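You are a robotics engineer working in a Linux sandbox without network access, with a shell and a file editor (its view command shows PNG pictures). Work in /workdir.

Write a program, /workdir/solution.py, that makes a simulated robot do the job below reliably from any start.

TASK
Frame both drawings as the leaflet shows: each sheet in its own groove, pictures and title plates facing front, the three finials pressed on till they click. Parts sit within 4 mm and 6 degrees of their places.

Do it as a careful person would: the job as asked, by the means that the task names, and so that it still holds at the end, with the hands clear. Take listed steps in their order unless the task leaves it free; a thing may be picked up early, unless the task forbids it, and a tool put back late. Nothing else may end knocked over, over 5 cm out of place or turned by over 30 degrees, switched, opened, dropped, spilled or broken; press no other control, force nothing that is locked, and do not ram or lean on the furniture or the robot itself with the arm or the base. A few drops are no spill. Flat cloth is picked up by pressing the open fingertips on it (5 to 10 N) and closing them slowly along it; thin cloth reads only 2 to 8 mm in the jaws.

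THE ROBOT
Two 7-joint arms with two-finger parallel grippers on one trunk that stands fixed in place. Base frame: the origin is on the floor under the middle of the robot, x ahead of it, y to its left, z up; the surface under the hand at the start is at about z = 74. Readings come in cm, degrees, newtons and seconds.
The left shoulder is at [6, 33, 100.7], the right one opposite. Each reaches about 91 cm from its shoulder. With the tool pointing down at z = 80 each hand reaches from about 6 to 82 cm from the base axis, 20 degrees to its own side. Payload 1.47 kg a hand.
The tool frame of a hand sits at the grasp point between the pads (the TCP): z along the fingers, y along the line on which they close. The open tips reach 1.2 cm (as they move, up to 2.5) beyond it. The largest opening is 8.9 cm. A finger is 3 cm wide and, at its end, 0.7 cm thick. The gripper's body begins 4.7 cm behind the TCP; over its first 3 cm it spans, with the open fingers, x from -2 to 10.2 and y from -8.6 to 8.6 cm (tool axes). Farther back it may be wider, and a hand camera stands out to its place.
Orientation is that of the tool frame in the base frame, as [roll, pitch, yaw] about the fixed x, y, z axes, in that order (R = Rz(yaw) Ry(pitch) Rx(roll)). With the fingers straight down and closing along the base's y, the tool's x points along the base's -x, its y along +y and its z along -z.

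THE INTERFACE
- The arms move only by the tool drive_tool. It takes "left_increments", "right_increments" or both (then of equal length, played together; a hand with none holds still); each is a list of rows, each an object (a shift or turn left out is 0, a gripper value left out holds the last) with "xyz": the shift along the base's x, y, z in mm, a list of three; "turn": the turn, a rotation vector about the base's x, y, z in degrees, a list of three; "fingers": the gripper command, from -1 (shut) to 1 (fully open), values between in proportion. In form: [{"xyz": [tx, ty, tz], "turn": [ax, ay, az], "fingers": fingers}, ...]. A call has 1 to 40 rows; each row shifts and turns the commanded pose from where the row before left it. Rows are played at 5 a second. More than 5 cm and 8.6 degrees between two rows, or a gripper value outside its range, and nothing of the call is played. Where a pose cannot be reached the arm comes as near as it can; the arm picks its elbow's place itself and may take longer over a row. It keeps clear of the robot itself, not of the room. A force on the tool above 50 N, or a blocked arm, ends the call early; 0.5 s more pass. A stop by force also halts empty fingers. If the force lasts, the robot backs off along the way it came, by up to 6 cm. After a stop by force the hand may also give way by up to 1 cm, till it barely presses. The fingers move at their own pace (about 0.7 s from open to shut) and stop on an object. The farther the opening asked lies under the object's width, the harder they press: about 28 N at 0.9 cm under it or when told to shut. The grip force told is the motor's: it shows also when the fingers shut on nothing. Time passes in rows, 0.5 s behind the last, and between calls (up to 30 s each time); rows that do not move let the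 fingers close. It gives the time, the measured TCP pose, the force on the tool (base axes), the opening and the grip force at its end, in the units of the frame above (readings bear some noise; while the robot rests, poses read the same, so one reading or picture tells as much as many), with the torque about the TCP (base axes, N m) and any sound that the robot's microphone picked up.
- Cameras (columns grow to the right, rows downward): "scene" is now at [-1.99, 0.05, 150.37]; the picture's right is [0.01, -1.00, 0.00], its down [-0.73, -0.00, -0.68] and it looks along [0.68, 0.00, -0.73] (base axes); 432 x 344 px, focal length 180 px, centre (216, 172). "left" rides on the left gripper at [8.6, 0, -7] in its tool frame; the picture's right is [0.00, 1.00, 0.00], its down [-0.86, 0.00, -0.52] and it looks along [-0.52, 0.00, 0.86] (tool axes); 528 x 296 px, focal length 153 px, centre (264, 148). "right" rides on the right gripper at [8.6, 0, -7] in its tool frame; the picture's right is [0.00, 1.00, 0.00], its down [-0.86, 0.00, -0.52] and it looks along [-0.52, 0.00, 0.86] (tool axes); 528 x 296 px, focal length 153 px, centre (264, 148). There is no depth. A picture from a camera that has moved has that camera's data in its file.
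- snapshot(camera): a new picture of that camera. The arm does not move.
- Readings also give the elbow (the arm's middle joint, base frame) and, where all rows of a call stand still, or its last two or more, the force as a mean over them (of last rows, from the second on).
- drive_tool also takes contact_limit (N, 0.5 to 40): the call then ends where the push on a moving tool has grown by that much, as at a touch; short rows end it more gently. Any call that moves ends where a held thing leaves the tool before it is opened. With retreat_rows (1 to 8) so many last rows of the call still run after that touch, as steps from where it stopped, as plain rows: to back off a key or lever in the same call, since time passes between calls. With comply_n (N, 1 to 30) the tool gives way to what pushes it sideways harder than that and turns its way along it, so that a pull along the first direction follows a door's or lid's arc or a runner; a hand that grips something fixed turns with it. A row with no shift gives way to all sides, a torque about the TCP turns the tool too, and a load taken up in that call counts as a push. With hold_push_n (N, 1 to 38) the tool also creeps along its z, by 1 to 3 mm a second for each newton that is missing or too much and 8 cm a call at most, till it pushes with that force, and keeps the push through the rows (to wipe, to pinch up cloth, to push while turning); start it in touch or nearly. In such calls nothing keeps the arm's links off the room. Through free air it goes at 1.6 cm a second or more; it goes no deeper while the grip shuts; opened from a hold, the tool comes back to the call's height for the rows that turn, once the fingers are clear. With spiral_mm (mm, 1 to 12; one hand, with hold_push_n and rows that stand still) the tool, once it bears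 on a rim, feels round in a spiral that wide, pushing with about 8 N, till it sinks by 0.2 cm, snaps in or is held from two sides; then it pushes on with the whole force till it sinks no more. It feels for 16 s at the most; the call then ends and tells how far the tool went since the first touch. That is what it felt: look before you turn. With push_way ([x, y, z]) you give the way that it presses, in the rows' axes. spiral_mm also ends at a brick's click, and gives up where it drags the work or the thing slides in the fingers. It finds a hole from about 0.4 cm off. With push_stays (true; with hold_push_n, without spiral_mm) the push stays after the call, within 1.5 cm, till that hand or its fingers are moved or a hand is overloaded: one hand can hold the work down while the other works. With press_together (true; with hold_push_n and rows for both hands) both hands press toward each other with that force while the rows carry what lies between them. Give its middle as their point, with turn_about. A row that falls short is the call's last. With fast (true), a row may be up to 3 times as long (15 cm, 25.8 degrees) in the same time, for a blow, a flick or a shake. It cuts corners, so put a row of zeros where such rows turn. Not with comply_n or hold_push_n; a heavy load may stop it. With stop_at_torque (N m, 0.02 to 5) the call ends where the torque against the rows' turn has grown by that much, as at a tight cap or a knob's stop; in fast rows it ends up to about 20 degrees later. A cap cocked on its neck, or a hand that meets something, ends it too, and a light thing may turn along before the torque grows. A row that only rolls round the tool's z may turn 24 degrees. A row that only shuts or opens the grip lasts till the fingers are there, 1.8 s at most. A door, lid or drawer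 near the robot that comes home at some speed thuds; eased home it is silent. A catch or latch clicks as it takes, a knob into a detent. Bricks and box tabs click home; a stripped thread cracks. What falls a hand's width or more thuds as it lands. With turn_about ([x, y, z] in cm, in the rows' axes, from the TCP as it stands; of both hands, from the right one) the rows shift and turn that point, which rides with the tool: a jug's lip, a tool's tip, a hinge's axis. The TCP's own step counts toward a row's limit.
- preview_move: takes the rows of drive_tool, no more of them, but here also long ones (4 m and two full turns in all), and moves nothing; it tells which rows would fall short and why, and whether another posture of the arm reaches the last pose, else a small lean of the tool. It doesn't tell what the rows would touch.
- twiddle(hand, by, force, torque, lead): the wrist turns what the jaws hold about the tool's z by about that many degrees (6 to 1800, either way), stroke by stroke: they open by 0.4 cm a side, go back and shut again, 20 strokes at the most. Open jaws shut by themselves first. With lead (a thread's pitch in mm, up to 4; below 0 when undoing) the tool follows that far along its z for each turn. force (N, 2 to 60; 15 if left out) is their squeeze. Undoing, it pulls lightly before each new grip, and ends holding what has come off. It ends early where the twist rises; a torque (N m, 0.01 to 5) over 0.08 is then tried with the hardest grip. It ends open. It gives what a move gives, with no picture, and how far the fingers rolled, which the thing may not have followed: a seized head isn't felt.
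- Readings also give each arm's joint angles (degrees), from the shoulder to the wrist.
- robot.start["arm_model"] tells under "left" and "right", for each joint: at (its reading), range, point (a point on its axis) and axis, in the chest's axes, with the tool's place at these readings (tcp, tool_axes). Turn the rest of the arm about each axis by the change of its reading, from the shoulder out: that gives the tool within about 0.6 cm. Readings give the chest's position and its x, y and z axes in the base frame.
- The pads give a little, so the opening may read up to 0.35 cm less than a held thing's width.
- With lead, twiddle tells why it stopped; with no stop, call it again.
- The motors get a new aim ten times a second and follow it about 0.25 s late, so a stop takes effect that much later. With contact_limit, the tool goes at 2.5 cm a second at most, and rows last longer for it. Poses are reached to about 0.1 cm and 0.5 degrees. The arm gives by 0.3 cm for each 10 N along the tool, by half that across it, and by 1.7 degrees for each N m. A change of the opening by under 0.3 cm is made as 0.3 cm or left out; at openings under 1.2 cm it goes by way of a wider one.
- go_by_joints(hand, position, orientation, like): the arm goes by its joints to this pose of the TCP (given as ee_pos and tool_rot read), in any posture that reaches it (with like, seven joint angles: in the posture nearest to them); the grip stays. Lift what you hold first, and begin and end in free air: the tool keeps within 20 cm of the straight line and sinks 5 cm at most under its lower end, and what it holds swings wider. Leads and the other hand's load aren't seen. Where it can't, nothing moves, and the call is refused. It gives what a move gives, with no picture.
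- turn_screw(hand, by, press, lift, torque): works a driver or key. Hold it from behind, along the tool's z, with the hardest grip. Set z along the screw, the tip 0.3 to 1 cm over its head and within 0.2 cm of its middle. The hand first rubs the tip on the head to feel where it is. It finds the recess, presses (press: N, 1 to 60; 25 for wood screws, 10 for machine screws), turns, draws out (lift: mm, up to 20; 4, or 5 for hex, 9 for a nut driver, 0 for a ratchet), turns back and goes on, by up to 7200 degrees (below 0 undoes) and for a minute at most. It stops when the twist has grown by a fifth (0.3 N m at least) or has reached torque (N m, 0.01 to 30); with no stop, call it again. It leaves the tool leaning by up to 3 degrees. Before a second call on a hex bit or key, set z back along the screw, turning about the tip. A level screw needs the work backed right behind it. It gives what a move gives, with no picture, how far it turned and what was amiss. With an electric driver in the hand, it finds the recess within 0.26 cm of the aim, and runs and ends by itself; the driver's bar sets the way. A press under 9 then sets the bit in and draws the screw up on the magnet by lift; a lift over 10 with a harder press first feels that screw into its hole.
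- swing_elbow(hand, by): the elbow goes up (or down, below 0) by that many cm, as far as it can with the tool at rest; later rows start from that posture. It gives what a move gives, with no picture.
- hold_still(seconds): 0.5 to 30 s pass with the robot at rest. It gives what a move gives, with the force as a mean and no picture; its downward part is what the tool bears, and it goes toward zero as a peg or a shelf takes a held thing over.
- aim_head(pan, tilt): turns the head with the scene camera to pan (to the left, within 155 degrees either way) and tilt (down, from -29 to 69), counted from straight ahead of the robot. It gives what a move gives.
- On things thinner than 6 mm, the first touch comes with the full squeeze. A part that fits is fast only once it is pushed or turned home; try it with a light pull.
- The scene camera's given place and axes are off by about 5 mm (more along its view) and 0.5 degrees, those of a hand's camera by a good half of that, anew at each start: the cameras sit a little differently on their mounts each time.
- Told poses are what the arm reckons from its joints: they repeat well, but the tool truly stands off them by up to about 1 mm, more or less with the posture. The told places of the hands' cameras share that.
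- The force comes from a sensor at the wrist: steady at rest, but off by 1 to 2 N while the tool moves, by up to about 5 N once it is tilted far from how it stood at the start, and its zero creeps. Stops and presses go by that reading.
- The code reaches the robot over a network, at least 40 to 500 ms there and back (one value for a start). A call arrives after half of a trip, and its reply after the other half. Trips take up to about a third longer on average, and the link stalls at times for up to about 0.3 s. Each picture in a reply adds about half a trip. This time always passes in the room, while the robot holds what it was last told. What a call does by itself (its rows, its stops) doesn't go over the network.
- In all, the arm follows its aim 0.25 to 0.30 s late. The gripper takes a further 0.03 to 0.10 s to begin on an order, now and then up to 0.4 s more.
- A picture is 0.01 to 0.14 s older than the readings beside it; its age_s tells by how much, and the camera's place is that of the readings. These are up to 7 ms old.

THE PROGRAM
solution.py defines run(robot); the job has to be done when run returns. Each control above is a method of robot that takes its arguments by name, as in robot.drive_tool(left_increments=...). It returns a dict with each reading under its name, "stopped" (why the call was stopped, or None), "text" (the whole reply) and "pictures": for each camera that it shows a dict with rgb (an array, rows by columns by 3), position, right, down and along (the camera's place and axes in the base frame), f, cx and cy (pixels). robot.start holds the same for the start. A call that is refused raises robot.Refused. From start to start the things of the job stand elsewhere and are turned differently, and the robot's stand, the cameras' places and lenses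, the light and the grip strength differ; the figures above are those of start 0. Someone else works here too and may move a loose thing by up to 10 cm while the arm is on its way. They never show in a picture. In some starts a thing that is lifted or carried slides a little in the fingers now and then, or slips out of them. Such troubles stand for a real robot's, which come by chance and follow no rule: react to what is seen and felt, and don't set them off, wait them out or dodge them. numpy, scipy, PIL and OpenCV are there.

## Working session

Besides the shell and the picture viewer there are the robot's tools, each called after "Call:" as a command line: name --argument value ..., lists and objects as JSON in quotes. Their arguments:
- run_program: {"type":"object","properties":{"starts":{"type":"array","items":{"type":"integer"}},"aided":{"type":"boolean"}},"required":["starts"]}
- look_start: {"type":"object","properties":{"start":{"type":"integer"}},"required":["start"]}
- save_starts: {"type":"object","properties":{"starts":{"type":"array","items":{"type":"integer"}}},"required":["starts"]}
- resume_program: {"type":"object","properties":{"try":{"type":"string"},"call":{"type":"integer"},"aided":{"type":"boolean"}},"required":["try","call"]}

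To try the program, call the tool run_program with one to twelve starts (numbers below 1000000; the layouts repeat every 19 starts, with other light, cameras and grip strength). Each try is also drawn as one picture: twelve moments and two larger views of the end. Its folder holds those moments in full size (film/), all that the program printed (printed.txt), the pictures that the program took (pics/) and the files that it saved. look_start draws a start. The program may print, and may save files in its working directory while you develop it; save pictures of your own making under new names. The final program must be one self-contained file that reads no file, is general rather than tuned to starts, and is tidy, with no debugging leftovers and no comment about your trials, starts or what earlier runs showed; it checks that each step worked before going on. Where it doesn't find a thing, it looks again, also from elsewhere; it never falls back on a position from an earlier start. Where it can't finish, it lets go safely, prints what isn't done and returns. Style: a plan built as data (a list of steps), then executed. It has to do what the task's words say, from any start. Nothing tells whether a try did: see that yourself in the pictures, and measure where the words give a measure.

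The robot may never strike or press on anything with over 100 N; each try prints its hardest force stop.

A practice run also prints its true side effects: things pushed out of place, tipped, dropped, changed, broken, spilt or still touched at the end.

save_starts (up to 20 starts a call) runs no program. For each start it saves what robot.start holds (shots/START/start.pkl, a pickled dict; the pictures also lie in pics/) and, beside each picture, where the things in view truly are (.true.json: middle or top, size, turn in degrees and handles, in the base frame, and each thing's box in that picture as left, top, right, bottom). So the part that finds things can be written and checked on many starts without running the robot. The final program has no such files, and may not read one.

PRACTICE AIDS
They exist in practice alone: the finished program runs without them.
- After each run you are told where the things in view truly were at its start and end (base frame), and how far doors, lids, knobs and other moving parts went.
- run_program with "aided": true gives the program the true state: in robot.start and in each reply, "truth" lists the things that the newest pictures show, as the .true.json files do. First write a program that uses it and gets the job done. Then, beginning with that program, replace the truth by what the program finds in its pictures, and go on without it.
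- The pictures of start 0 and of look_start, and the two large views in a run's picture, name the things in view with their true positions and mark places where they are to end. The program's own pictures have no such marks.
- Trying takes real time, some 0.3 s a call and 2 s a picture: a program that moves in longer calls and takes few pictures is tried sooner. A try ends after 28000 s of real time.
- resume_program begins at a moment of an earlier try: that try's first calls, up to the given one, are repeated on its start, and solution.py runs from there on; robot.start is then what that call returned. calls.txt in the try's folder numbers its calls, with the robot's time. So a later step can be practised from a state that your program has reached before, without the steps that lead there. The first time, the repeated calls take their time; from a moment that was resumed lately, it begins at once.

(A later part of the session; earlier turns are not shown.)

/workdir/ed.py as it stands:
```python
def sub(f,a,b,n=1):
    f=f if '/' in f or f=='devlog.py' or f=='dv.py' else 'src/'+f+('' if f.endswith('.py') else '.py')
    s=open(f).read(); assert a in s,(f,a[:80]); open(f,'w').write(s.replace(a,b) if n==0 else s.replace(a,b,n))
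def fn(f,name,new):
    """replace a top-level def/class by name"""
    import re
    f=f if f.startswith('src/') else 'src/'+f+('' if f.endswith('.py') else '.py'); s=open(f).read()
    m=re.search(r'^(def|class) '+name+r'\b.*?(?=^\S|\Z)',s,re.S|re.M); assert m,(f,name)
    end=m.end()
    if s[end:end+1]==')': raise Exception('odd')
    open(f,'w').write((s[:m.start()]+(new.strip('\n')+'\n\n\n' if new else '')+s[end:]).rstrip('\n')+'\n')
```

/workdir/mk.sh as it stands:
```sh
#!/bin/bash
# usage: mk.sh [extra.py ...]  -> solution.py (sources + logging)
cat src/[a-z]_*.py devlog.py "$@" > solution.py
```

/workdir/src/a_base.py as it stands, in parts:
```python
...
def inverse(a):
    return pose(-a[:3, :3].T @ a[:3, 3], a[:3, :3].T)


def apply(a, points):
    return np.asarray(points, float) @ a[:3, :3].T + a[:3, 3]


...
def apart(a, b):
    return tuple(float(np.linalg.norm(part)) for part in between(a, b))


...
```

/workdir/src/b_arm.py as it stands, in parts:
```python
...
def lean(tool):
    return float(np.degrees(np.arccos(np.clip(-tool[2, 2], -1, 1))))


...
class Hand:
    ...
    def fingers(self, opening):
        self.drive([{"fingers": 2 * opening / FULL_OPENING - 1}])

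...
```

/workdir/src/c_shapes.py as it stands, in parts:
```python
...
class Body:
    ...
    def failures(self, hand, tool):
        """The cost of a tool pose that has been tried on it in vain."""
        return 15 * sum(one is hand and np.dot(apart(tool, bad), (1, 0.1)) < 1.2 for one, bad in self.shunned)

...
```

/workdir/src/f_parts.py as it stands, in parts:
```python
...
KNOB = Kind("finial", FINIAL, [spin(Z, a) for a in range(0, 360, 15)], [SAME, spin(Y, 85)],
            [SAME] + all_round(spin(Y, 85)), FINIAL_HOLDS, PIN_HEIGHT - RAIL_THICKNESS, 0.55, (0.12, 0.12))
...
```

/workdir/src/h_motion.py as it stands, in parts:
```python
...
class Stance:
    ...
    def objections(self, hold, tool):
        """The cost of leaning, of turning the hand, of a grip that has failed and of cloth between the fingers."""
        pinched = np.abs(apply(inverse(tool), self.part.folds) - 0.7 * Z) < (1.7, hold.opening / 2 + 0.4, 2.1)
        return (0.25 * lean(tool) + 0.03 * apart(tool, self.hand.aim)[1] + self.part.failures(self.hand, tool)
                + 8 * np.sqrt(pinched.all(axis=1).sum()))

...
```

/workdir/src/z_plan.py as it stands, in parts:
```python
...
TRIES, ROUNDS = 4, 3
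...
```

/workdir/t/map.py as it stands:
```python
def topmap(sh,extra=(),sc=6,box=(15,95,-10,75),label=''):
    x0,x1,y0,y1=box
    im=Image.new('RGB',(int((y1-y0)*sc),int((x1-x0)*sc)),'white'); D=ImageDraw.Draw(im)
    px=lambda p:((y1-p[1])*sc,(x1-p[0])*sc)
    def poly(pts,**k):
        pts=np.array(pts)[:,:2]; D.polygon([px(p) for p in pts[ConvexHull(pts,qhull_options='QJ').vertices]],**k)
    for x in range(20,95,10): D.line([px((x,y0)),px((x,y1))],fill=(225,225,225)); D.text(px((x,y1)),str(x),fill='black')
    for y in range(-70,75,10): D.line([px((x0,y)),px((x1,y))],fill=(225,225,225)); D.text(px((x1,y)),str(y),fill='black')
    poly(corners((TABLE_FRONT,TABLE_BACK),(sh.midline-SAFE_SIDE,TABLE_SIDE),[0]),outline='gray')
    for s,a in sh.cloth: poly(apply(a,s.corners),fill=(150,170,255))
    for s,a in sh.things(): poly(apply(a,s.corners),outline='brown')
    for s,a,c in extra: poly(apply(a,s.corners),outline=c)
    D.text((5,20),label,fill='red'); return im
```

```bash
cd /workdir && cat src/l_sheets.py
```

```text
# ---------------------------------------------------------------------------- parts that cannot be gripped as they lie

FINGERTIP, FINGER_GIVE, BITE, RAISED, STAND_OFF, JUT, FAR = 0.7, 0.35, 1.5, 70.0, 2.5, 3.0, 68.0

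# path: tool poses from free air to the grip
Lift = namedtuple("Lift", "path opening hold pried")


class Edge:
    """The top edge of a lying sheet. It is raised about the hinge: a frame on the lower face at the
    sheet's foot, with z toward the top and y out of the upper face. The tool may be skewed in the plane of its pads."""

    def __init__(self, at, aside, camera, skew=0):
        self.at, self.camera, self.skew = at, camera, skew
        self.hinge = at @ (SAME if at[2, 1] > 0 else HALF_TURN) @ shift(aside, -SHEET_THICKNESS / 2)
        self.slope = np.degrees(np.arctan2(self.hinge[2, 2], self.hinge[2, 1]))

    def tool(self, slope, pitch, depth, gap, opening, above=0.0):
        """The tool at a pitch, with the edge at a slope, `depth` inside the fingertips and `gap` over the lower pad."""
        corner = self.hinge @ spin(X, self.slope - slope) @ shift(0, above, SHEET_HEIGHT)
        lead = 1.5 * abs(np.sin(np.radians(self.skew)))
        tips = corner @ spin(X, slope - pitch) @ spin(Y, 180) @ shift(0, opening / 2 - gap, depth - lead)
        return tips @ spin(Y, self.skew) @ shift(z=-tip_reach(opening)) @ self.camera

    def pinching(self, slope, pitch, depth, opening):
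        return self.tool(slope, pitch, depth, (opening - SHEET_THICKNESS) / 2, opening)

    def ending(self, path, slope, depth, opening, pried=False):
        grip = self.pinching(slope, slope, depth, opening)
        raised = self.hinge @ spin(X, self.slope - slope) @ inverse(self.hinge) @ self.at
        return Lift(path + [grip], opening, Hold(inverse(raised) @ grip, SHEET_THICKNESS, 2.2, 0), pried)

    def scoop(self, pitch, depth, opening=3.0):
        """An edge that is off the ground is pinched askew, and comes in line with the pads as it is raised."""
        hook = [self.tool(self.slope, pitch, inside, 0.3, opening) for inside in (depth - 3.5, depth)]
        arc = [self.pinching(slope, pitch, depth, opening) for slope in np.linspace(self.slope, pitch, 8)[1:-1]]
        return self.ending(hook + arc, pitch, depth, opening)

    def pry(self, away, opening=4.0):
        """A flat sheet is pushed against a rack and up with the back of one finger, and sinks onto the other."""
        def pushing(slope, depth=0.0, beyond=0.0):
            pitch = np.interp(slope, (10, 80), (90, 55))
            return self.tool(slope, pitch, depth, opening + FINGERTIP + beyond, opening, SHEET_THICKNESS / 2)

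        path = [pushing(0, depth, away + 1.5) for depth in (-2.5, 0)] + [pushing(slope) for slope in np.linspace(0, 80, 33)]
        return self.ending(path + [moved(path[-1], 0.6 * Z)], RAISED, BITE, opening, True)


def rack_sides(shop):
    """The poses of a sheet that lies on the table with its foot against the middle of a side of a rack."""
    return [levelled(rack.pose, TABLE + SHEET_THICKNESS / 2) @ spin(Z, 90 * quarter) @ frame(rack.shape.high[quarter % 2] * X, X, Y)
            for rack in shop.racks.values() for quarter in range(4)]


def facing_like(at, other):
    return at if at[2, 1] * other[2, 1] > 0 else at @ HALF_TURN


def lies_flat(part, at):
    return part.kind.holds is SHEET_HOLDS and apply(at, part.shape.corners)[:, 2].max() < TABLE + 0.9


def lifts(shop, part, lying):
    """The ways to raise a sheet that lies at a pose, each with what speaks against it."""
    for at, camera in itertools.product(ways_up(part, lying), (SAME, HALF_TURN)):
        if lies_flat(part, at):
            for side in rack_sides(shop):
                along, _, away = apply(inverse(side) @ at, SHEET_HEIGHT * Z) - SHEET_HEIGHT * Z
                if abs(along) < 9.5 and -0.5 < away < 2 * STAND_OFF and at[:3, 2] @ side[:3, 2] > 0.98:
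                    yield 0, Edge(facing_like(side @ shift(along), at), 0, camera).pry(away)
        elif -0.05 < at[2, 2] < 0.8 and abs(at[2, 0]) < 0.2:
            for aside, skew, pitch, depth in itertools.product(both_ways(0, 2.5), both_ways(0, 18, 35), (55, 45, 35), (1.2, 0.8)):
                edge = Edge(at, aside, camera, skew)
                if pitch > edge.slope:
                    yield 3 * abs(aside) + 0.3 * abs(skew) + 0.3 * abs(42 - pitch) + 15 * (1.2 - depth), edge.scoop(pitch, depth)


def effort_along(hand, lift, obstacles):
    """What speaks against the path of a lift; infinite where the gripper has no room or the arm fails."""
    marks = lift.path[:2] + lift.path[2:-1:len(lift.path) // 8] + lift.path[-1:]
    if any(lean(tool) > MOST_LEAN or not hand.chain.reaches(tool, 3.0) for tool in marks):
        return np.inf
    gaps = []
    for tool in marks + [moved(marks[0], z * Z) for z in RISES[1:]]:
        gaps.append(obstacles.gap(gripper(lift.opening), tool))
        if gaps[-1] < 0.1:
            return np.inf
    ends = [(joints, hand.chain.follow(marks, joints)) for joints in postures(hand, marks[0], obstacles)]
    return min((max(strain(first), strain(last)) for first, last in ends if last is not None), default=np.inf) + 3 / np.mean(gaps)


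def best_lift(shop, part, lying):
    """The best way to raise a sheet that lies at a pose and to carry it to its seat."""
    best = Carry(np.inf)
    for hand in shop.hands.values():
        seat = seat_stance(shop, hand, part)
        for cost, lift in sorted(lifts(shop, part, lying), key=lambda pair: pair[0]):
            if cost < best.cost:
                cost += part.failures(hand, lift.path[-1]) + effort_along(hand, lift, seat.obstacles)
            if cost < best.cost and cost + seat.grasp(lift.hold).cost < best.cost:
                grasp = seat.grasp(lift.hold)
                best = Carry(cost + grasp.cost, hand, lift.hold, lift.path[-1], grasp.tool, lift=lift)
    return best


def pry_up(hand, path):
    """Sets the fingertip on the table, pushes the sheet against the rack, lifts its edge and grips that. Begins anew
    where the finger rides up onto the sheet."""
    for give in (0.3, 0.2, 0.35, 0.1):
        hand.move(path[0], rest=1)
        if not hand.move(hand.corrected(moved(path[1], -0.6 * Z)), pace=0.2, contact_limit=1.5):
            hand.nudge(0.7 * Z, rest=1)
        error = between(path[1], hand.pose)[0] * Z + give * unit(between(path[1], path[2])[0])
        told, borne = [hand.corrected(moved(tool, error)) for tool in path], hand.force[2]
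        blocked = hand.move(*[moved(tool, -0.1 * Z) for tool in told[1:3]], told[2], pace=0.4, contact_limit=8)
        if not blocked and hand.force[2] < borne + 1.0:
            if not hand.move(*told[3:-1], pace=1.0, rest=3, contact_limit=12):
                hand.move(told[-1], pace=0.8, contact_limit=6)
                hand.fingers(0)
            return
        hand.nudge(1.0 * Z)


def hook_up(hand, path):
    """Slips a finger under the sheet's edge, pinches that and raises it."""
    hand.move(path[0], rest=1)
    if not hand.move(hand.corrected(path[1]), pace=0.4, rest=1, contact_limit=5):
        told = [*map(hand.corrected, path)]
        hand.fingers(0)
        hand.move(*told[2:], moved(told[-1], 0.4 * Z), pace=1.0, rest=2, contact_limit=8)


def raise_sheet(shop, part, carry):
    """Raises the top edge of a lying sheet and grips it."""
    hand, lift, path = carry.hand, carry.lift, carry.lift.path
    part.shunned.append((hand, path[-1]))
    travel(shop, hand, above(shop, hand, moved(path[0], -3 * Z), lift.opening), lift.opening, path[1::8] + path[-1:])
    (pry_up if lift.pried else hook_up)(hand, path)
    if abs(hand.opening - SHEET_THICKNESS) > 0.18:
        hand.move(above(shop, hand, hand.aim, lift.opening), opening=lift.opening, pace=0.7)
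        raise Trouble(f"the {part.name} could not be raised")
    part.take_up(carry, inverse(carry.hold.tool), 0.3, 2.5)
    part.gripped = shift(z=-0.4) @ part.place
    hand.nudge(2.0 * Z, pace=0.7)


def rack_under(shop, part):
    """The rack on which a sheet lies, wholly or in part; or None."""
    if part.kind.holds is SHEET_HOLDS and abs(part.pose[2, 1]) > 0.9 and TABLE + 0.8 < part.middle[2] < RACK_TOP + 0.7:
        return next((rack for rack in shop.racks.values() if Obstacles([rack.placed]).gap(part.shape, part.pose) < 0.4), None)
    return None


def courses_to_edge(shop, part, rack=None):
    """The best ways to where a flat sheet can be raised, each with what speaks against it: on a rack, till its top
    juts out; on the table, till its foot is near a rack."""
    floor, away = Floor(shop, part, rack, 0.1), JUT - SHEET_HEIGHT if rack else STAND_OFF
    goals = [floor.state(facing_like(side @ shift(along, 0, away), at) @ inverse(at) @ part.pose)
             for side in rack_sides(shop) for along in both_ways(0, 4, 7) for at in ways_up(part, part.pose)]
    best = np.inf
    for length, course in floor.courses([goal for goal in goals if floor.room(goal) > 1.0]):
        if 0.3 * length > best + 12:
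            break
        cost = 0.3 * length + best_lift(shop, part, course[-1]).cost
        best = min(best, cost)
        yield cost, course


def straight_courses(shop, part, rack=None):
    """The straight ways on which a part comes to have more room, on a rack or else on the table, each with what
    speaks against it."""
    floor, others = Floor(shop, part, rack, 1.0), Obstacles(shop.things(part, rack))
    least = min(others.gap(part.shape, part.pose), 0) - 0.2
    wanted = np.clip(floor.room(floor.state(part.pose)) + 0.5, *((0.3, None) if rack else (None, 3)))
    for way in map(heading, bearing(max(part.pose[:3, :3].T, key=lambda axis: np.hypot(*axis[:2]))) + np.arange(0, 360, 15)):
        course = [moved(part.pose, step * way) for step in range(32)]
        course = list(itertools.takewhile(lambda at: others.gap(part.shape, at) > least, course))
        rooms = [floor.room(floor.state(at)) for at in course]
        ends = [(steps + 10 * max(3 - room, 0) + max(part.middle[0] + steps * way[0] - FAR, 0), steps)
                for steps, room in enumerate(rooms) if steps >= 4 and room >= wanted]
        if ends:
            yield min(ends)[0], course[:min(ends)[1] + 1]


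def courses_onto(shop, part, rack):
    """The straight ways for a sheet further onto a rack, if it can be brought to be raised from there."""
    courses, lying = sorted(straight_courses(shop, part, rack), key=lambda pair: pair[0]), part.pose
    if courses:
        middle = np.r_[apply(courses[0][1][-1], part.shape.middle)[:2], RACK_TOP + SHEET_THICKNESS / 2]
        part.put(frame(middle, unit(lying[:3, 2] * (1, 1, 0)), lying[:3, 0] * (1, 1, 0)) @ pose(-part.shape.middle))
        courses *= any(cost < np.inf for cost, _ in courses_to_edge(shop, part, rack))
        part.put(lying)
    return courses


def edges_of(part):
    """For each edge of a flat part, the step from its middle to the edge and the edge's direction."""
    (across, up), (width, height) = part.pose[:3, ::2][:, :2].T, (part.shape.high - part.shape.low)[::2]
    return [(end * size / 2 * axis, other) for axis, other, size in ((across, up, width), (up, across, height)) for end in (-1, 1)]


def fingertips_at(spot, side, tilt, opening, way=None):
    """The tool pose with the lowest corners of the fingertips on a spot or, given a way, a little short of it."""
    tool = pointing_down((0, 0, 0), side, tilt)
    tips = apply(tool, corners((-1.5, 1.5), both_ways(opening / 2 + FINGERTIP), [tip_reach(opening)]))
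    low = tips[tips[:, 2] < tips[:, 2].min() + 0.1].mean(axis=0)
    return moved(tool, spot - low - (0 if way is None else (((tips - low) @ way).max() + 0.8) * way))


def pushing_holds(shop, part, way):
    """Ways to set the fingertips behind the edge of a flat part that trails as it moves along a way."""
    out, along = min(edges_of(part), key=lambda edge: edge[0] @ way / np.linalg.norm(edge[0]))
    ahead, spot, itself = unit(-out * (1, 1, 0)), part.middle + out, Obstacles([part.placed])
    ground = shop.ground(circle(*spot - 1.5 * ahead, 1.0))[:, 2].max() + 0.1
    styles = [(0.0, (90, -90), 6), (0.0, (0, 180), 10)]
    if abs(along[2]) < 0.3 and part.shape.radius > 8:
        styles.append((6.0, (0, 180), 0))
    for (opening, sides, cost), z, tilt in itertools.product(styles, {ground, max(ground, spot[2] - 1)}, both_ways(0, 15, 30)):
        for side in sides:
            tool = fingertips_at(np.r_[spot[:2], z], bearing(ahead) + side, tilt, opening, ahead)
            if ahead @ way > 0.9 and z < spot[2] + 0.05 and min(itself.gap(gripper(opening), moved(tool, rise * Z)) for rise in RISES) > 0.2:
                yield Hold(inverse(part.pose) @ tool, 0.0, opening, cost + 0.2 * abs(tilt) + 2 * (z - ground) + 150 * (1 - ahead @ way))


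def pressing_holds(part, course):
    """Ways to press on a part. A sheet is pressed with the corners of the open fingertips, best at its high end and
    where they stay on it as they creep; anything else with the shut fingertips."""
    size, back = part.shape.high - part.shape.low, inverse(part.pose)
    if part.kind.holds is not SHEET_HOLDS:
        for share, side, tilt in itertools.product(both_ways(0.05, 0.22), range(0, 360, 30), both_ways(8, 30, 45)):
            spot = part.middle + share * size.max() * part.pose[:3, size.argmax()] + size.min() / 2 * Z
            spot -= part.shape.flat * tilt / 60 * heading(side)
            yield Hold(back @ fingertips_at(spot, side, tilt, 0.0), size.min(), 0.0, 20 + 20 * abs(share) + 0.1 * abs(tilt))
        return
    for (out, along), share, opening in itertools.product(edges_of(part), (0.2, 0.55, 0.87), (FULL_OPENING, 5.0)):
        spots = apply(back, part.middle + share * out + np.outer((-1, 1), along) * (opening + FINGERTIP) / 2)
        if abs(part.pose[2, 1]) > 0.8 and abs(along[2]) < 0.1 and part.shape.distance(spots).max() < 0:
            steps = np.array([apply(inverse(a) @ b, spots) - spots for a, b in zip(course, course[1:])])
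            crept = spots + 1.5 * steps / np.linalg.norm(steps + 1e-6, axis=2, keepdims=True) * (1, 0, 1)
            cost = 25 + 30 * (part.shape.distance(crept) > 0).mean() + 2 * (FULL_OPENING - opening)
            cost += 6 * (part.middle[2] - TABLE) - 8 * share * out[2]
            for side, tilt in itertools.product((0, 180), both_ways(8, 25)):
                tool = fingertips_at(part.middle + share * out + size.min() / 2 * Z, bearing(out) + side, tilt, opening)
                yield Hold(back @ tool, size.min(), opening, cost + 0.3 * abs(tilt))


def backed(rack, hold, course):
    """Whether the fingertips stay over the rack as they press."""
    spots = apply(inverse(rack.pose), [apply(at @ hold.tool, tip_reach(hold.opening) * Z) for at in course])
    return rack.shape.distance(spots * (1, 1, 0) - 0.8 * Z).max() < -0.5


def tipping(shop, part):
    """The shove that draws the top edge of a leaning sheet over its foot, as one tips a book."""
    up = max((out for out, _ in edges_of(part)), key=lambda out: out[2])
    course = [moved(part.pose, step) for step in np.linspace(0, -2 * up * (1, 1, 0), 12)]
    tools = [pointing_down(part.middle + up + tip_reach(0) * Z, bearing(up) + side) for side in range(0, 360, 45)]
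    return best_shove(shop, part, course, [Hold(inverse(part.pose) @ moved(tool, 0.3 * Z), SHEET_THICKNESS, 0.0, 0) for tool in tools])


def slides(shop, part):
    """The kinds of courses for a part, best first, each with the rack that they lead over."""
    rack, tries = rack_under(shop, part), len(part.shunned)
    if lies_flat(part, part.pose):
        floor = Floor(shop, part)
        if floor.room(floor.state(part.pose)) < (0.7 if tries % 3 == 2 else -1.2):
            yield straight_courses, None
        yield courses_to_edge, None
    if rack and abs(part.pose[2, 1]) > 0.995 and tries < 10:
        yield courses_to_edge, rack
    if rack and tries < 8:
        yield courses_onto, rack
    yield straight_courses, None


def best_slide(shop, part):
    """How best to shift a part: a lying sheet to where it can be raised, a leaning one upright, or else into the open."""
    best = Shove(np.inf)
    if part.kind.holds is SHEET_HOLDS and 0.15 < abs(part.pose[2, 1]) < 0.45 and len(part.shunned) < 4:
        best = tipping(shop, part)
    for courses, rack in slides(shop, part):
        if best.hand is not None:
            break
        for cost, course in sorted(courses(shop, part, rack), key=lambda pair: pair[0]):
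            if cost < best.cost:
                touches = [hold for hold in pressing_holds(part, course) if not rack or backed(rack, hold, course)]
                if part.shape.flat and courses is not courses_to_edge:
                    touches += pushing_holds(shop, part, unit(between(course[0], course[-1])[0]))
                shove = best_shove(shop, part, course, touches, best.cost - cost)
                best = best if shove.hand is None else shove._replace(cost=shove.cost + cost)
    return best


def drag(shop, part):
    """Slides a part under the fingertips or before them."""
    _, hand, hold, course = best_slide(shop, part)
    if hand is None:
        raise Blocked(f"the {part.name} cannot be moved as it lies")
    tools, pressed = [at @ hold.tool for at in (*course, blend(*course[-2:], 1 + FINGER_GIVE))], hold.width > 0
    part.shunned.append((hand, tools[0]))
    travel(shop, hand, above(shop, hand, tools[0], hold.opening), hold.opening, tools[::4])
    touched = hand.move(hand.corrected(moved(tools[0], -(2.0 if pressed else 0.5) * Z)), pace=0.3, contact_limit=1.5)
    with contextlib.suppress(Slipped):
        if pressed:
            hand.move(*[at_height(tool, hand.aim[2, 3]) for tool in tools[:1] * 3 + tools], pace=0.8, hold_push_n=5, push_way=[0, 0, -1])
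            hand.aim = hand.pose
        else:
            hand.nudge((0.1 if touched else 0.5) * Z, rest=1)
            hand.nudge(between(tools[0], tools[-1])[0], pace=0.5, contact_limit=3.5)
        hand.nudge(1.5 * Z)
    part.put(course[-1])
    hand.move(above(shop, hand, hand.aim, hold.opening))
```

```bash
cd /workdir && sed -n 1,60p dv.py | cut -c1-200; cat t/w1.py | head -30; grep -h -A1 "STEP fit the top rail\|STEP fit the middle post" runs/078*/log.txt | grep choose_carry | cut -c1-100
```

```text
# offline development helpers
import glob,pickle,json,sys,time
src=''.join(open(f).read() for f in sorted(glob.glob('/workdir/src/[a-z]_*.py')))
exec(compile(src,'all','exec'),globals())
from PIL import Image, ImageDraw
np.set_printoptions(precision=2,suppress=True,linewidth=200)
def rundir(s): return f'/workdir/runs/{"013" if s<10 else "014"}_start{s}'
def toolpose(last,side): return pose(last[side+'_ee_pos'],Rotation.from_euler('xyz',last[side+'_tool_rot'],degrees=True).as_matrix())
def loadview(f,cam):
    o=pickle.load(open(f,'rb')); last=o['last']
    scr=[Placed(gripper(last[s+'_opening']),toolpose(last,s)) for s in('left','right')]
    v=View(cam,o['pic'],scr); v.last=last; v.truth=o['truth']; v.file=f
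    return v
def overlay(v,things,others=(),crop=None,sc=3,col='lime',at=None,label=None):
    l,t,r,b=crop or (0,0,*v.size)
    im=Image.fromarray(v.rgb.astype(np.uint8)).crop((l,t,r,b)).resize((int((r-l)*sc),int((b-t)*sc)),Image.BICUBIC); D=ImageDraw.Draw(im)
    for th in things:
        p=v.probe([th],[x for x in things if x is not th]+list(others),2)
        if p is None: continue
        for px,n,ln in zip(p.pixels,p.normals,p.lengths):
            d=n[::-1]*(-1,1)*ln*2.2; a=(px-d-(l,t))*sc; e=(px+d-(l,t))*sc
            D.line([*a,*e],fill=col)
    if label: D.text((3,3),label,fill='red')
    return im
def side(ims,out='/workdir/tmp/m.png',cols=None):
    cols=cols or len(ims)
    w=max(i.width for i in ims);h=max(i.height for i in ims)
    W=Image.new('RGB',(cols*w,-(-len(ims)//cols)*h))
    for i,im in enumerate(ims): W.paste(im,((i%cols)*w,(i//cols)*h))
    W.save(out)
def truths(s):
    T={}
    for f in glob.glob(rundir(s)+'/*.pkl'):
        for t in pickle.load(open(f,'rb'))['truth']: T[(t['name'],tuple(t['centre']))]=t
    return list(T.values())
def true_rack(T,sign):
    t=[t for t in T if ('pot s' if sign>0 else 'leaf s') in t['name']][0]; b=[t for t in T if 'backing' in t['name'] and t['centre'][1]*sign>0][0]
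    R=spin(Z,t['yaw']+90); return pose(np.array(t['centre'][:2]+[75.8])-apply(R,[-10.5,6*sign,0]),R[:3,:3])
def true_plinth(T):
    t=[t for t in T if 'plinth' in t['name']][0]; return pose(t['centre'][:2]+[76.4])@spin(Z,t['yaw'])
def restore(sh,st):
    B={b.name:b for b in [sh.leaflet,sh.plinth,*sh.racks.values(),*sh.parts.values()]}; B.update(sh.hands); B['rail']=B['top rail']
    for n,(pl,car,ls,*gr) in st['bodies'].items():
        B[n].gripped,B[n].doubt=(gr+[None,None])[:2]; B[n].place=pl; B[n].carrier=B.get(car); B[n].last_seen=ls
    for n,(o,w) in st['cams'].items(): sh.cameras[n].offset=o; sh.cameras[n].white=w
    for n,p in st.get('pics',{}).items(): B[n].picture=p
    sh.cloth=[Placed(TUFT,p) for p in st.get('cloth',[])]
    for n,a in st['aims'].items(): sh.hands[n].aim=a
    if not sh.leaflet.known and all(b.known for b in sh.racks.values()): sh.leaflet.put(shift(max(b.middle[0] for b in sh.racks.values()) + 15.7, sh.midline, TABLE) @ spin(Y, 30) @ spin(Z, -90))
def rdir(r): return glob.glob(f'/workdir/runs/{r}')[0] if '_' in str(r) else glob.glob(f'/workdir/runs/{int(r):03d}_*')[0]
def replay(r,n,state=None):
    """shop as it was when view n was taken, and that view"""
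    d=rdir(r); o=pickle.load(open(f'{d}/v{n:03d}.pkl','rb'))
    class Rb:
        start=pickle.load(open(f'{d}/start.pkl','rb'))
        class Refused(Exception): pass
        def preview_move(self,**k): return {}
        def snapshot(self,camera): return {'pictures':{camera:o['pic']}}
    sh=Shop(Rb()); sh.link.last=dict(o['last']); restore(sh,o['state']); v=sh.look(o['cam']); v.truth=o['truth']; v.n=n
    if state is not None: restore(sh,pickle.load(open(f'{d}/state_c{state}.pkl','rb')))
from dv import *
exec(open('t/map.py').read())
ims=[]
for r,n,name in eval(sys.argv[1]):
    sh,v=replay(r,n); parked(sh); p=sh.parts[name]; t0=time.time()
    s=best_slide(sh,p); ex=[(p.shape,p.pose,'red')]
    if s.hand:
        ex+=[(p.shape,a,'pink') for a in s.course[2:-1:3]]+[(p.shape,s.course[-1],'green')]+[(Shape(('cloth',box(1,s.hold.opening+1.4,0,1.2))),s.course[k]@s.hold.tool,'black') for k in (0,-1)]
        l=best_lift(sh,p,s.course[-1])
        print(r,n,p.middle,p.pose[2,:3],s.hand.side,f'{s.cost:.0f}','press' if s.hold.width else 'push',s.hold.opening,f'lean {lean(s.course[0]@s.hold.tool):.0f}',len(s.course),'then lift',f'{l.cost:.0f}',l.hand and (l.hand.side,round(lean(l.lift.path[1]))),f'{time.time()-t0:.0f}s')
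    else: print(r,n,'none',f'{time.time()-t0:.0f}s')
    ims.append(topmap(sh,ex,sc=4,label=f'{r} v{n}',box=(15,95,-10,75) if p.middle[1]>0 else (15,95,-75,10)))
side(ims,cols=3)
 choose_carry left cost 4.7 hold 0 w 3.0 cam 90 lean 0 -> 91 0 False [1.1s]
 choose_carry right cost 14.4 hold 0 w 3.2 cam 1 lean 0 -> -89 0 False [0.9s]
 choose_carry left cost 4.7 hold 0 w 3.0 cam 90 lean 0 -> 92 0 False [0.8s]
 choose_carry right cost 14.7 hold 0 w 3.2 cam 0 lean 0 -> -88 0 False [0.5s]
 choose_carry left cost 5.0 hold 0 w 3.0 cam 87 lean 0 -> 92 0 False [1.2s]
 choose_carry right cost 15.1 hold 0 w 3.2 cam 4 lean 0 -> -88 0 False [0.8s]
 choose_carry left cost 4.8 hold 0 w 3.0 cam 92 lean 0 -> 91 0 False [0.9s]
 choose_carry right cost 15.3 hold 0 w 3.2 cam 3 lean 0 -> -89 0 False [0.9s]
 choose_carry left cost 5.2 hold 0 w 3.0 cam 91 lean 0 -> 86 0 False [1.3s]
 choose_carry right cost 13.9 hold 0 w 3.2 cam -0 lean 0 -> -94 0 False [0.6s]
 choose_carry left cost 4.7 hold 0 w 3.0 cam 90 lean 0 -> 92 0 False [1.8s]
 choose_carry right cost 12.6 hold 0 w 3.2 cam 2 lean 0 -> -88 0 False [0.5s]
 choose_carry right cost 15.4 hold 0 w 3.2 cam -1 lean 0 -> -88 0 False [1.0s]
 choose_carry left cost 3.2 hold 0 w 3.0 cam 90 lean 0 -> 90 0 False [0.6s]
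 choose_carry right cost 15.1 hold 0 w 3.2 cam -0 lean 0 -> -90 0 False [0.8s]
 choose_carry left cost 5.3 hold 0 w 3.0 cam 90 lean 0 -> -86 0 False [1.7s]
 choose_carry right cost 12.7 hold 0 w 3.2 cam 0 lean 0 -> -86 0 False [0.6s]
 choose_carry left cost 3.7 hold 0 w 3.0 cam 90 lean 0 -> 88 0 False [0.4s]
 choose_carry right cost 15.7 hold 0 w 3.2 cam -0 lean 0 -> 88 0 False [0.7s]
 choose_carry left cost 1.6 hold 0 w 3.0 cam 89 lean 0 -> 90 0 False [0.4s]
 choose_carry right cost 15.6 hold 0 w 3.2 cam 0 lean 0 -> 90 0 False [1.2s]
 choose_carry left cost 3.2 hold 0 w 3.0 cam 90 lean 0 -> 90 0 False [0.4s]
 choose_carry right cost 15.0 hold 0 w 3.2 cam -1 lean 0 -> -90 0 False [0.6s]
```

```bash
cd /workdir && ./py - <<'E'
from ed import *
sub('h_motion','''        """The cost of leaning, of turning the hand, of a grip that has failed and of cloth between the fingers."""
        pinched = np.abs(apply(inverse(tool), self.part.folds) - 0.7 * Z) < (1.7, hold.opening / 2 + 0.4, 2.1)
        return (0.25 * lean(tool) + 0.03 * apart(tool, self.hand.aim)[1] + self.part.failures(self.hand, tool)
''','''        """The cost of leaning, of turning the hand or the part round, of a grip that has failed and of cloth between the fingers."""
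        pinched = np.abs(apply(inverse(tool), self.part.folds) - 0.7 * Z) < (1.7, hold.opening / 2 + 0.4, 2.1)
        turned_round = self.part.kind is not KNOB and apart(tool, self.at @ hold.tool)[1] > 90
        return (0.25 * lean(tool) + 0.03 * apart(tool, self.hand.aim)[1] + 4 * turned_round + self.part.failures(self.hand, tool)
''')
E
cat t/drops.py | head -20; python3 t/drops.py 2>/dev/null | cut -c1-150 | tail -45
```

```text
import glob,re,sys
for d in sorted(glob.glob('/workdir/runs/0[3-9]*')):
    try: L=open(d+'/log.txt').read().split('\n')
    except: continue
    if not any(l.startswith('STEP find') for l in L): continue
    step=None
    for i,l in enumerate(L):
        if l.startswith('STEP'): step=l[5:]
        if ('the held thi' in l or l.startswith('RELEASED')) and re.search('backing|drawing|mount|pane',step or ''):
            if 'the held thi' in l and any(x.startswith('RELEASED') for x in L[i:i+4]): continue
            if 'the held thi' in l and not any('REGAIN' in x for x in L[i:i+5]): continue
            h=None; o=[]
            for x in L[i+1:]:
                if x.startswith(('DONE','FAILED')): o.append(x.split()[0]); break
                if x.startswith(' hunt') and not o: h=re.sub(r'\s+',' ',x.split(' [',1)[1].rsplit('[',1)[0])
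                if x.startswith(' inspect') and 'True' in x and not o: o.append('I')
                if x.startswith(' choose_carry') and 'False [' != x[14:21]: o.append('pry' if 'op 4.0' in x else 'scoop' if 'LIFT' in x else 'stop' if ' True ' in x else 'C')
                if x.startswith(' best_slide'): o.append('P' if 'press' in x else 'u' if 'push' in x else '-')
            print(d.split('/')[-1].replace('start',''),'F' if l.startswith('REL') else 'N',step[8:].replace('left ','l').replace('right ','r'),h,' '.join(o)[:60])
036_42 N lmount c200 58.44 38.78 81.98] up [ 0.03 -0.37 0.93]  I C DONE
036_54 N lbacking c106 54.43 0.14 83.14] up [0. 0. 1.]  I DONE
039_47 F rbacking c220 64.12 -9.38 75.59] up [ 0.02 0.98 -0.19]  I FAILED
039_47 F ldrawing c597 70.06 1.32 74.81] up [-0. 1. 0.09]  I FAILED
039_47 F rdrawing c628  48.98 -39.63 75.39] up [ 0.18 0.98 -0.01]  I DONE
039_47 F lpane c800 55.17 4.02 83.16] up [ 0. -0. 1.]  I FAILED
039_47 F rpane c832 55.05 -8.5 83.24] up [ 0. -0. 1.]  I FAILED
039_48 F rbacking c126  77.15 -32.82 76.01] up [-0. 1. -0.]  I FAILED
039_48 F rpane c284 55.36 -2.52 83.2 ] up [ 0. -0. 1.]  I FAILED
039_49 F ldrawing c189 62.78 22.34 78.34] up [-0. 0.94 -0.33]  I FAILED
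039_49 F lmount c325 50.65 29.07 75.62] up [ 0.04 0.98 -0.21]  I FAILED
039_49 F rpane c404 55.44 -3.54 83.13] up [-0. -0.08 1. ]  I FAILED
039_50 F rdrawing c168  44.61 -40.34 75.41] up [-0. 0.99 0.17]  I FAILED
039_50 F lpane c691 52.4 3.19 83.08] up [ 0. -0.08 1. ]  I FAILED
039_51 F rbacking c141  64.94 -37.3 81.9 ] up [0.12 0. 0.99]  I C DONE
039_51 F ldrawing c185 54.76 28.77 82.54] up [-0. 0.24 0.97]  I C FAILED
039_51 F rdrawing c417  44.19 -37.84 75.42] up [0. 0.98 0.17]  I DONE
039_51 F lmount c680 55.71 34.08 81.26] up [-0. 0.05 1. ]  I C DONE
039_52 F rdrawing c160 82.15 -5.75 79.39] up [-1. -0. -0.]  FAILED
039_52 F lpane c598 51.56 4.17 83.01] up [ 0.02 -0.09 1. ]  I FAILED
039_53 F rmount c201  48.79 -40.31 75.98] up [-0. 1. 0.]  I FAILED
039_53 F lpane c545 52.13 4.96 83.13] up [ 0. -0. 1.]  I FAILED
039_53 F rpane c577  48.79 -52.38 75.22] up [ 0.01 -0.99 -0.14]  I DONE
039_56 F lbacking c108 62.55 38.96 81.96] up [-0. 0.36 0.93]  I FAILED
039_56 F ldrawing c179 52.56 23.59 81.2 ] up [-1. 0. 0.]  I stop FAILED
039_56 F lmount c260 49.12 38.95 75.97] up [-0. 1. 0.]  I FAILED
039_57 N lbacking c112 68.5 39.29 82.13] up [-0.04 0.22 0.98]  I C DONE
039_57 N rbacking c169  69.64 -33.07 81.28] up [-0. 0.04 1. ]  I C DONE
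039_57 F rdrawing c237  47.41 -16. 76.6 ] up [ 0.06 -0.96 -0.29]  I FAILED
039_57 F lmount c716 60.74 39.09 81.09] up [ 0. -0.04 1. ]  I C DONE
039_57 F lpane c786 56.01 8. 83.12] up [-0. 0.05 1. ]  I FAILED
039_57 F rpane c818 54.31 -3.35 83.16] up [-0. -0. 1.]  I DONE
039_58 F lbacking c126 63.81 -7.32 74.16] up [0. 1. 0.]  I DONE
039_58 F rbacking c206 71.75 -6.36 74.16] up [-0. 1. -0.]  I DONE
039_58 F rpane c388  54.01 -13.25 83.13] up [-0.98 -0.19 -0.06]  I FAILED
050_59 N rbacking c343  49.19 -38.16 78.79] up [-0.9 0.43 0. ]  I stop FAILED
050_65 N rmount c206  66.03 -42.86 81.46] up [0. 0.01 1. ]  I C DONE
050_65 N rpane c270  66.5 -50.89 75.77] up [ 0.18 -0.98 -0.08]  I u u u P P DONE
055_75 N rbacking c144  62.31 -35.01 81.84] up [ 0. -0.38 0.93]  I - FAILED
055_77 N rmount c237  56.22 -42.96 81.29] up [ 0. -0.04 -1. ]  I C DONE
055_80 N lpane c296 58.96 40.08 75.76] up [-0. -1. 0.01]  FAILED
066_103 N lbacking c134 72.19 29.47 80.39] up [ 0.04 -0.5 -0.86]  I P u u u u P u u u u P u u P u P u FAILED
066_97 N lpane c265 69.22 39.65 75.98] up [-0. -1. 0.]  I u u scoop u u u u u u u u u u u u u u FAILED
078_107 N lmount c370 56.04 34.59 81.9 ] up [ 0.13 -0. 0.99]  I C DONE
078_113 N lmount c216 60.89 24.34 76.7 ] up [ 0.24 -0.97 -0.03]  I u P u P P u P pry DONE
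```

```bash
cd /workdir && cat > t/drops2.py <<'E'
import glob,re,sys
for d in sorted(sum((glob.glob(f'/workdir/runs/{r}_*') for r in sys.argv[1:]),[])):
    L=open(d+'/log.txt').read().split('\n'); step=None; o=[]
    for i,l in enumerate(L):
        if l.startswith('STEP'): step=l[5:].rsplit(' ',1)[0]
        if ('the held thi' in l and any('REGAIN' in x for x in L[i:i+5]) or 'hand lost the' in l and l.startswith(' !') and 'the held thi' not in L[i-1]) and 'plinth' not in step:
            ok=any(x=='DONE '+step for x in L[i:]); o.append(step[8:].replace('left ','l').replace('right ','r').replace('title ','')+('' if ok else '!'))
    if o: print(d.split('/')[-1].replace('start',''),*o,end='; ')
E
python3 t/drops2.py 036 050 055 063 066 078
```

```text
036_42 lmount lfinial; 036_44 top rail; 036_45 middle post!; 036_46 rplate!; 036_54 lbacking; 050_59 middle post middle post middle post rbacking!; 050_64 rplate!; 050_65 rmount rpane; 050_68 rfinial; 050_70 top rail top rail rplate!; 055_71 lfinial lfinial; 055_74 rfinial rplate! rplate!; 055_75 rbacking!; 055_77 rmount; 055_78 top rail; 055_80 lpane!; 063_85 middle post! middle post! middle post! middle post! middle post!; 063_88 lplate; 063_89 rplate rplate; 063_91 rpost; 066_103 lbacking!; 066_97 lpane!; 078_107 lpost lmount; 078_113 lmount middle finial; 
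```

```bash
cd /workdir && cat > tmp/x5.py <<'E'
print=_log
_SALT=5
_WANT=lambda name,n,r: n<1 and r.random()<(0.6 if 'plate' in name else 0.25 if 'post' in name else 0.5 if 'rail' in name else 0.35 if 'finial' in name else 0.25)
ROUNDS=2; TRIES=3; _SKIP=False
_attempt2=attempt
def attempt(shop,step):
    ok=_attempt2(shop,step); _FAILS[step.words]=_FAILS.get(step.words,0)+(not ok)
    return ok or (_FAILS[step.words]>=2 and 'post' not in step.words)
_FAILS={}
E
./mk.sh tmp/stress.py tmp/x5.py; cp -r src old/src_079
```

```text
(no output)
```

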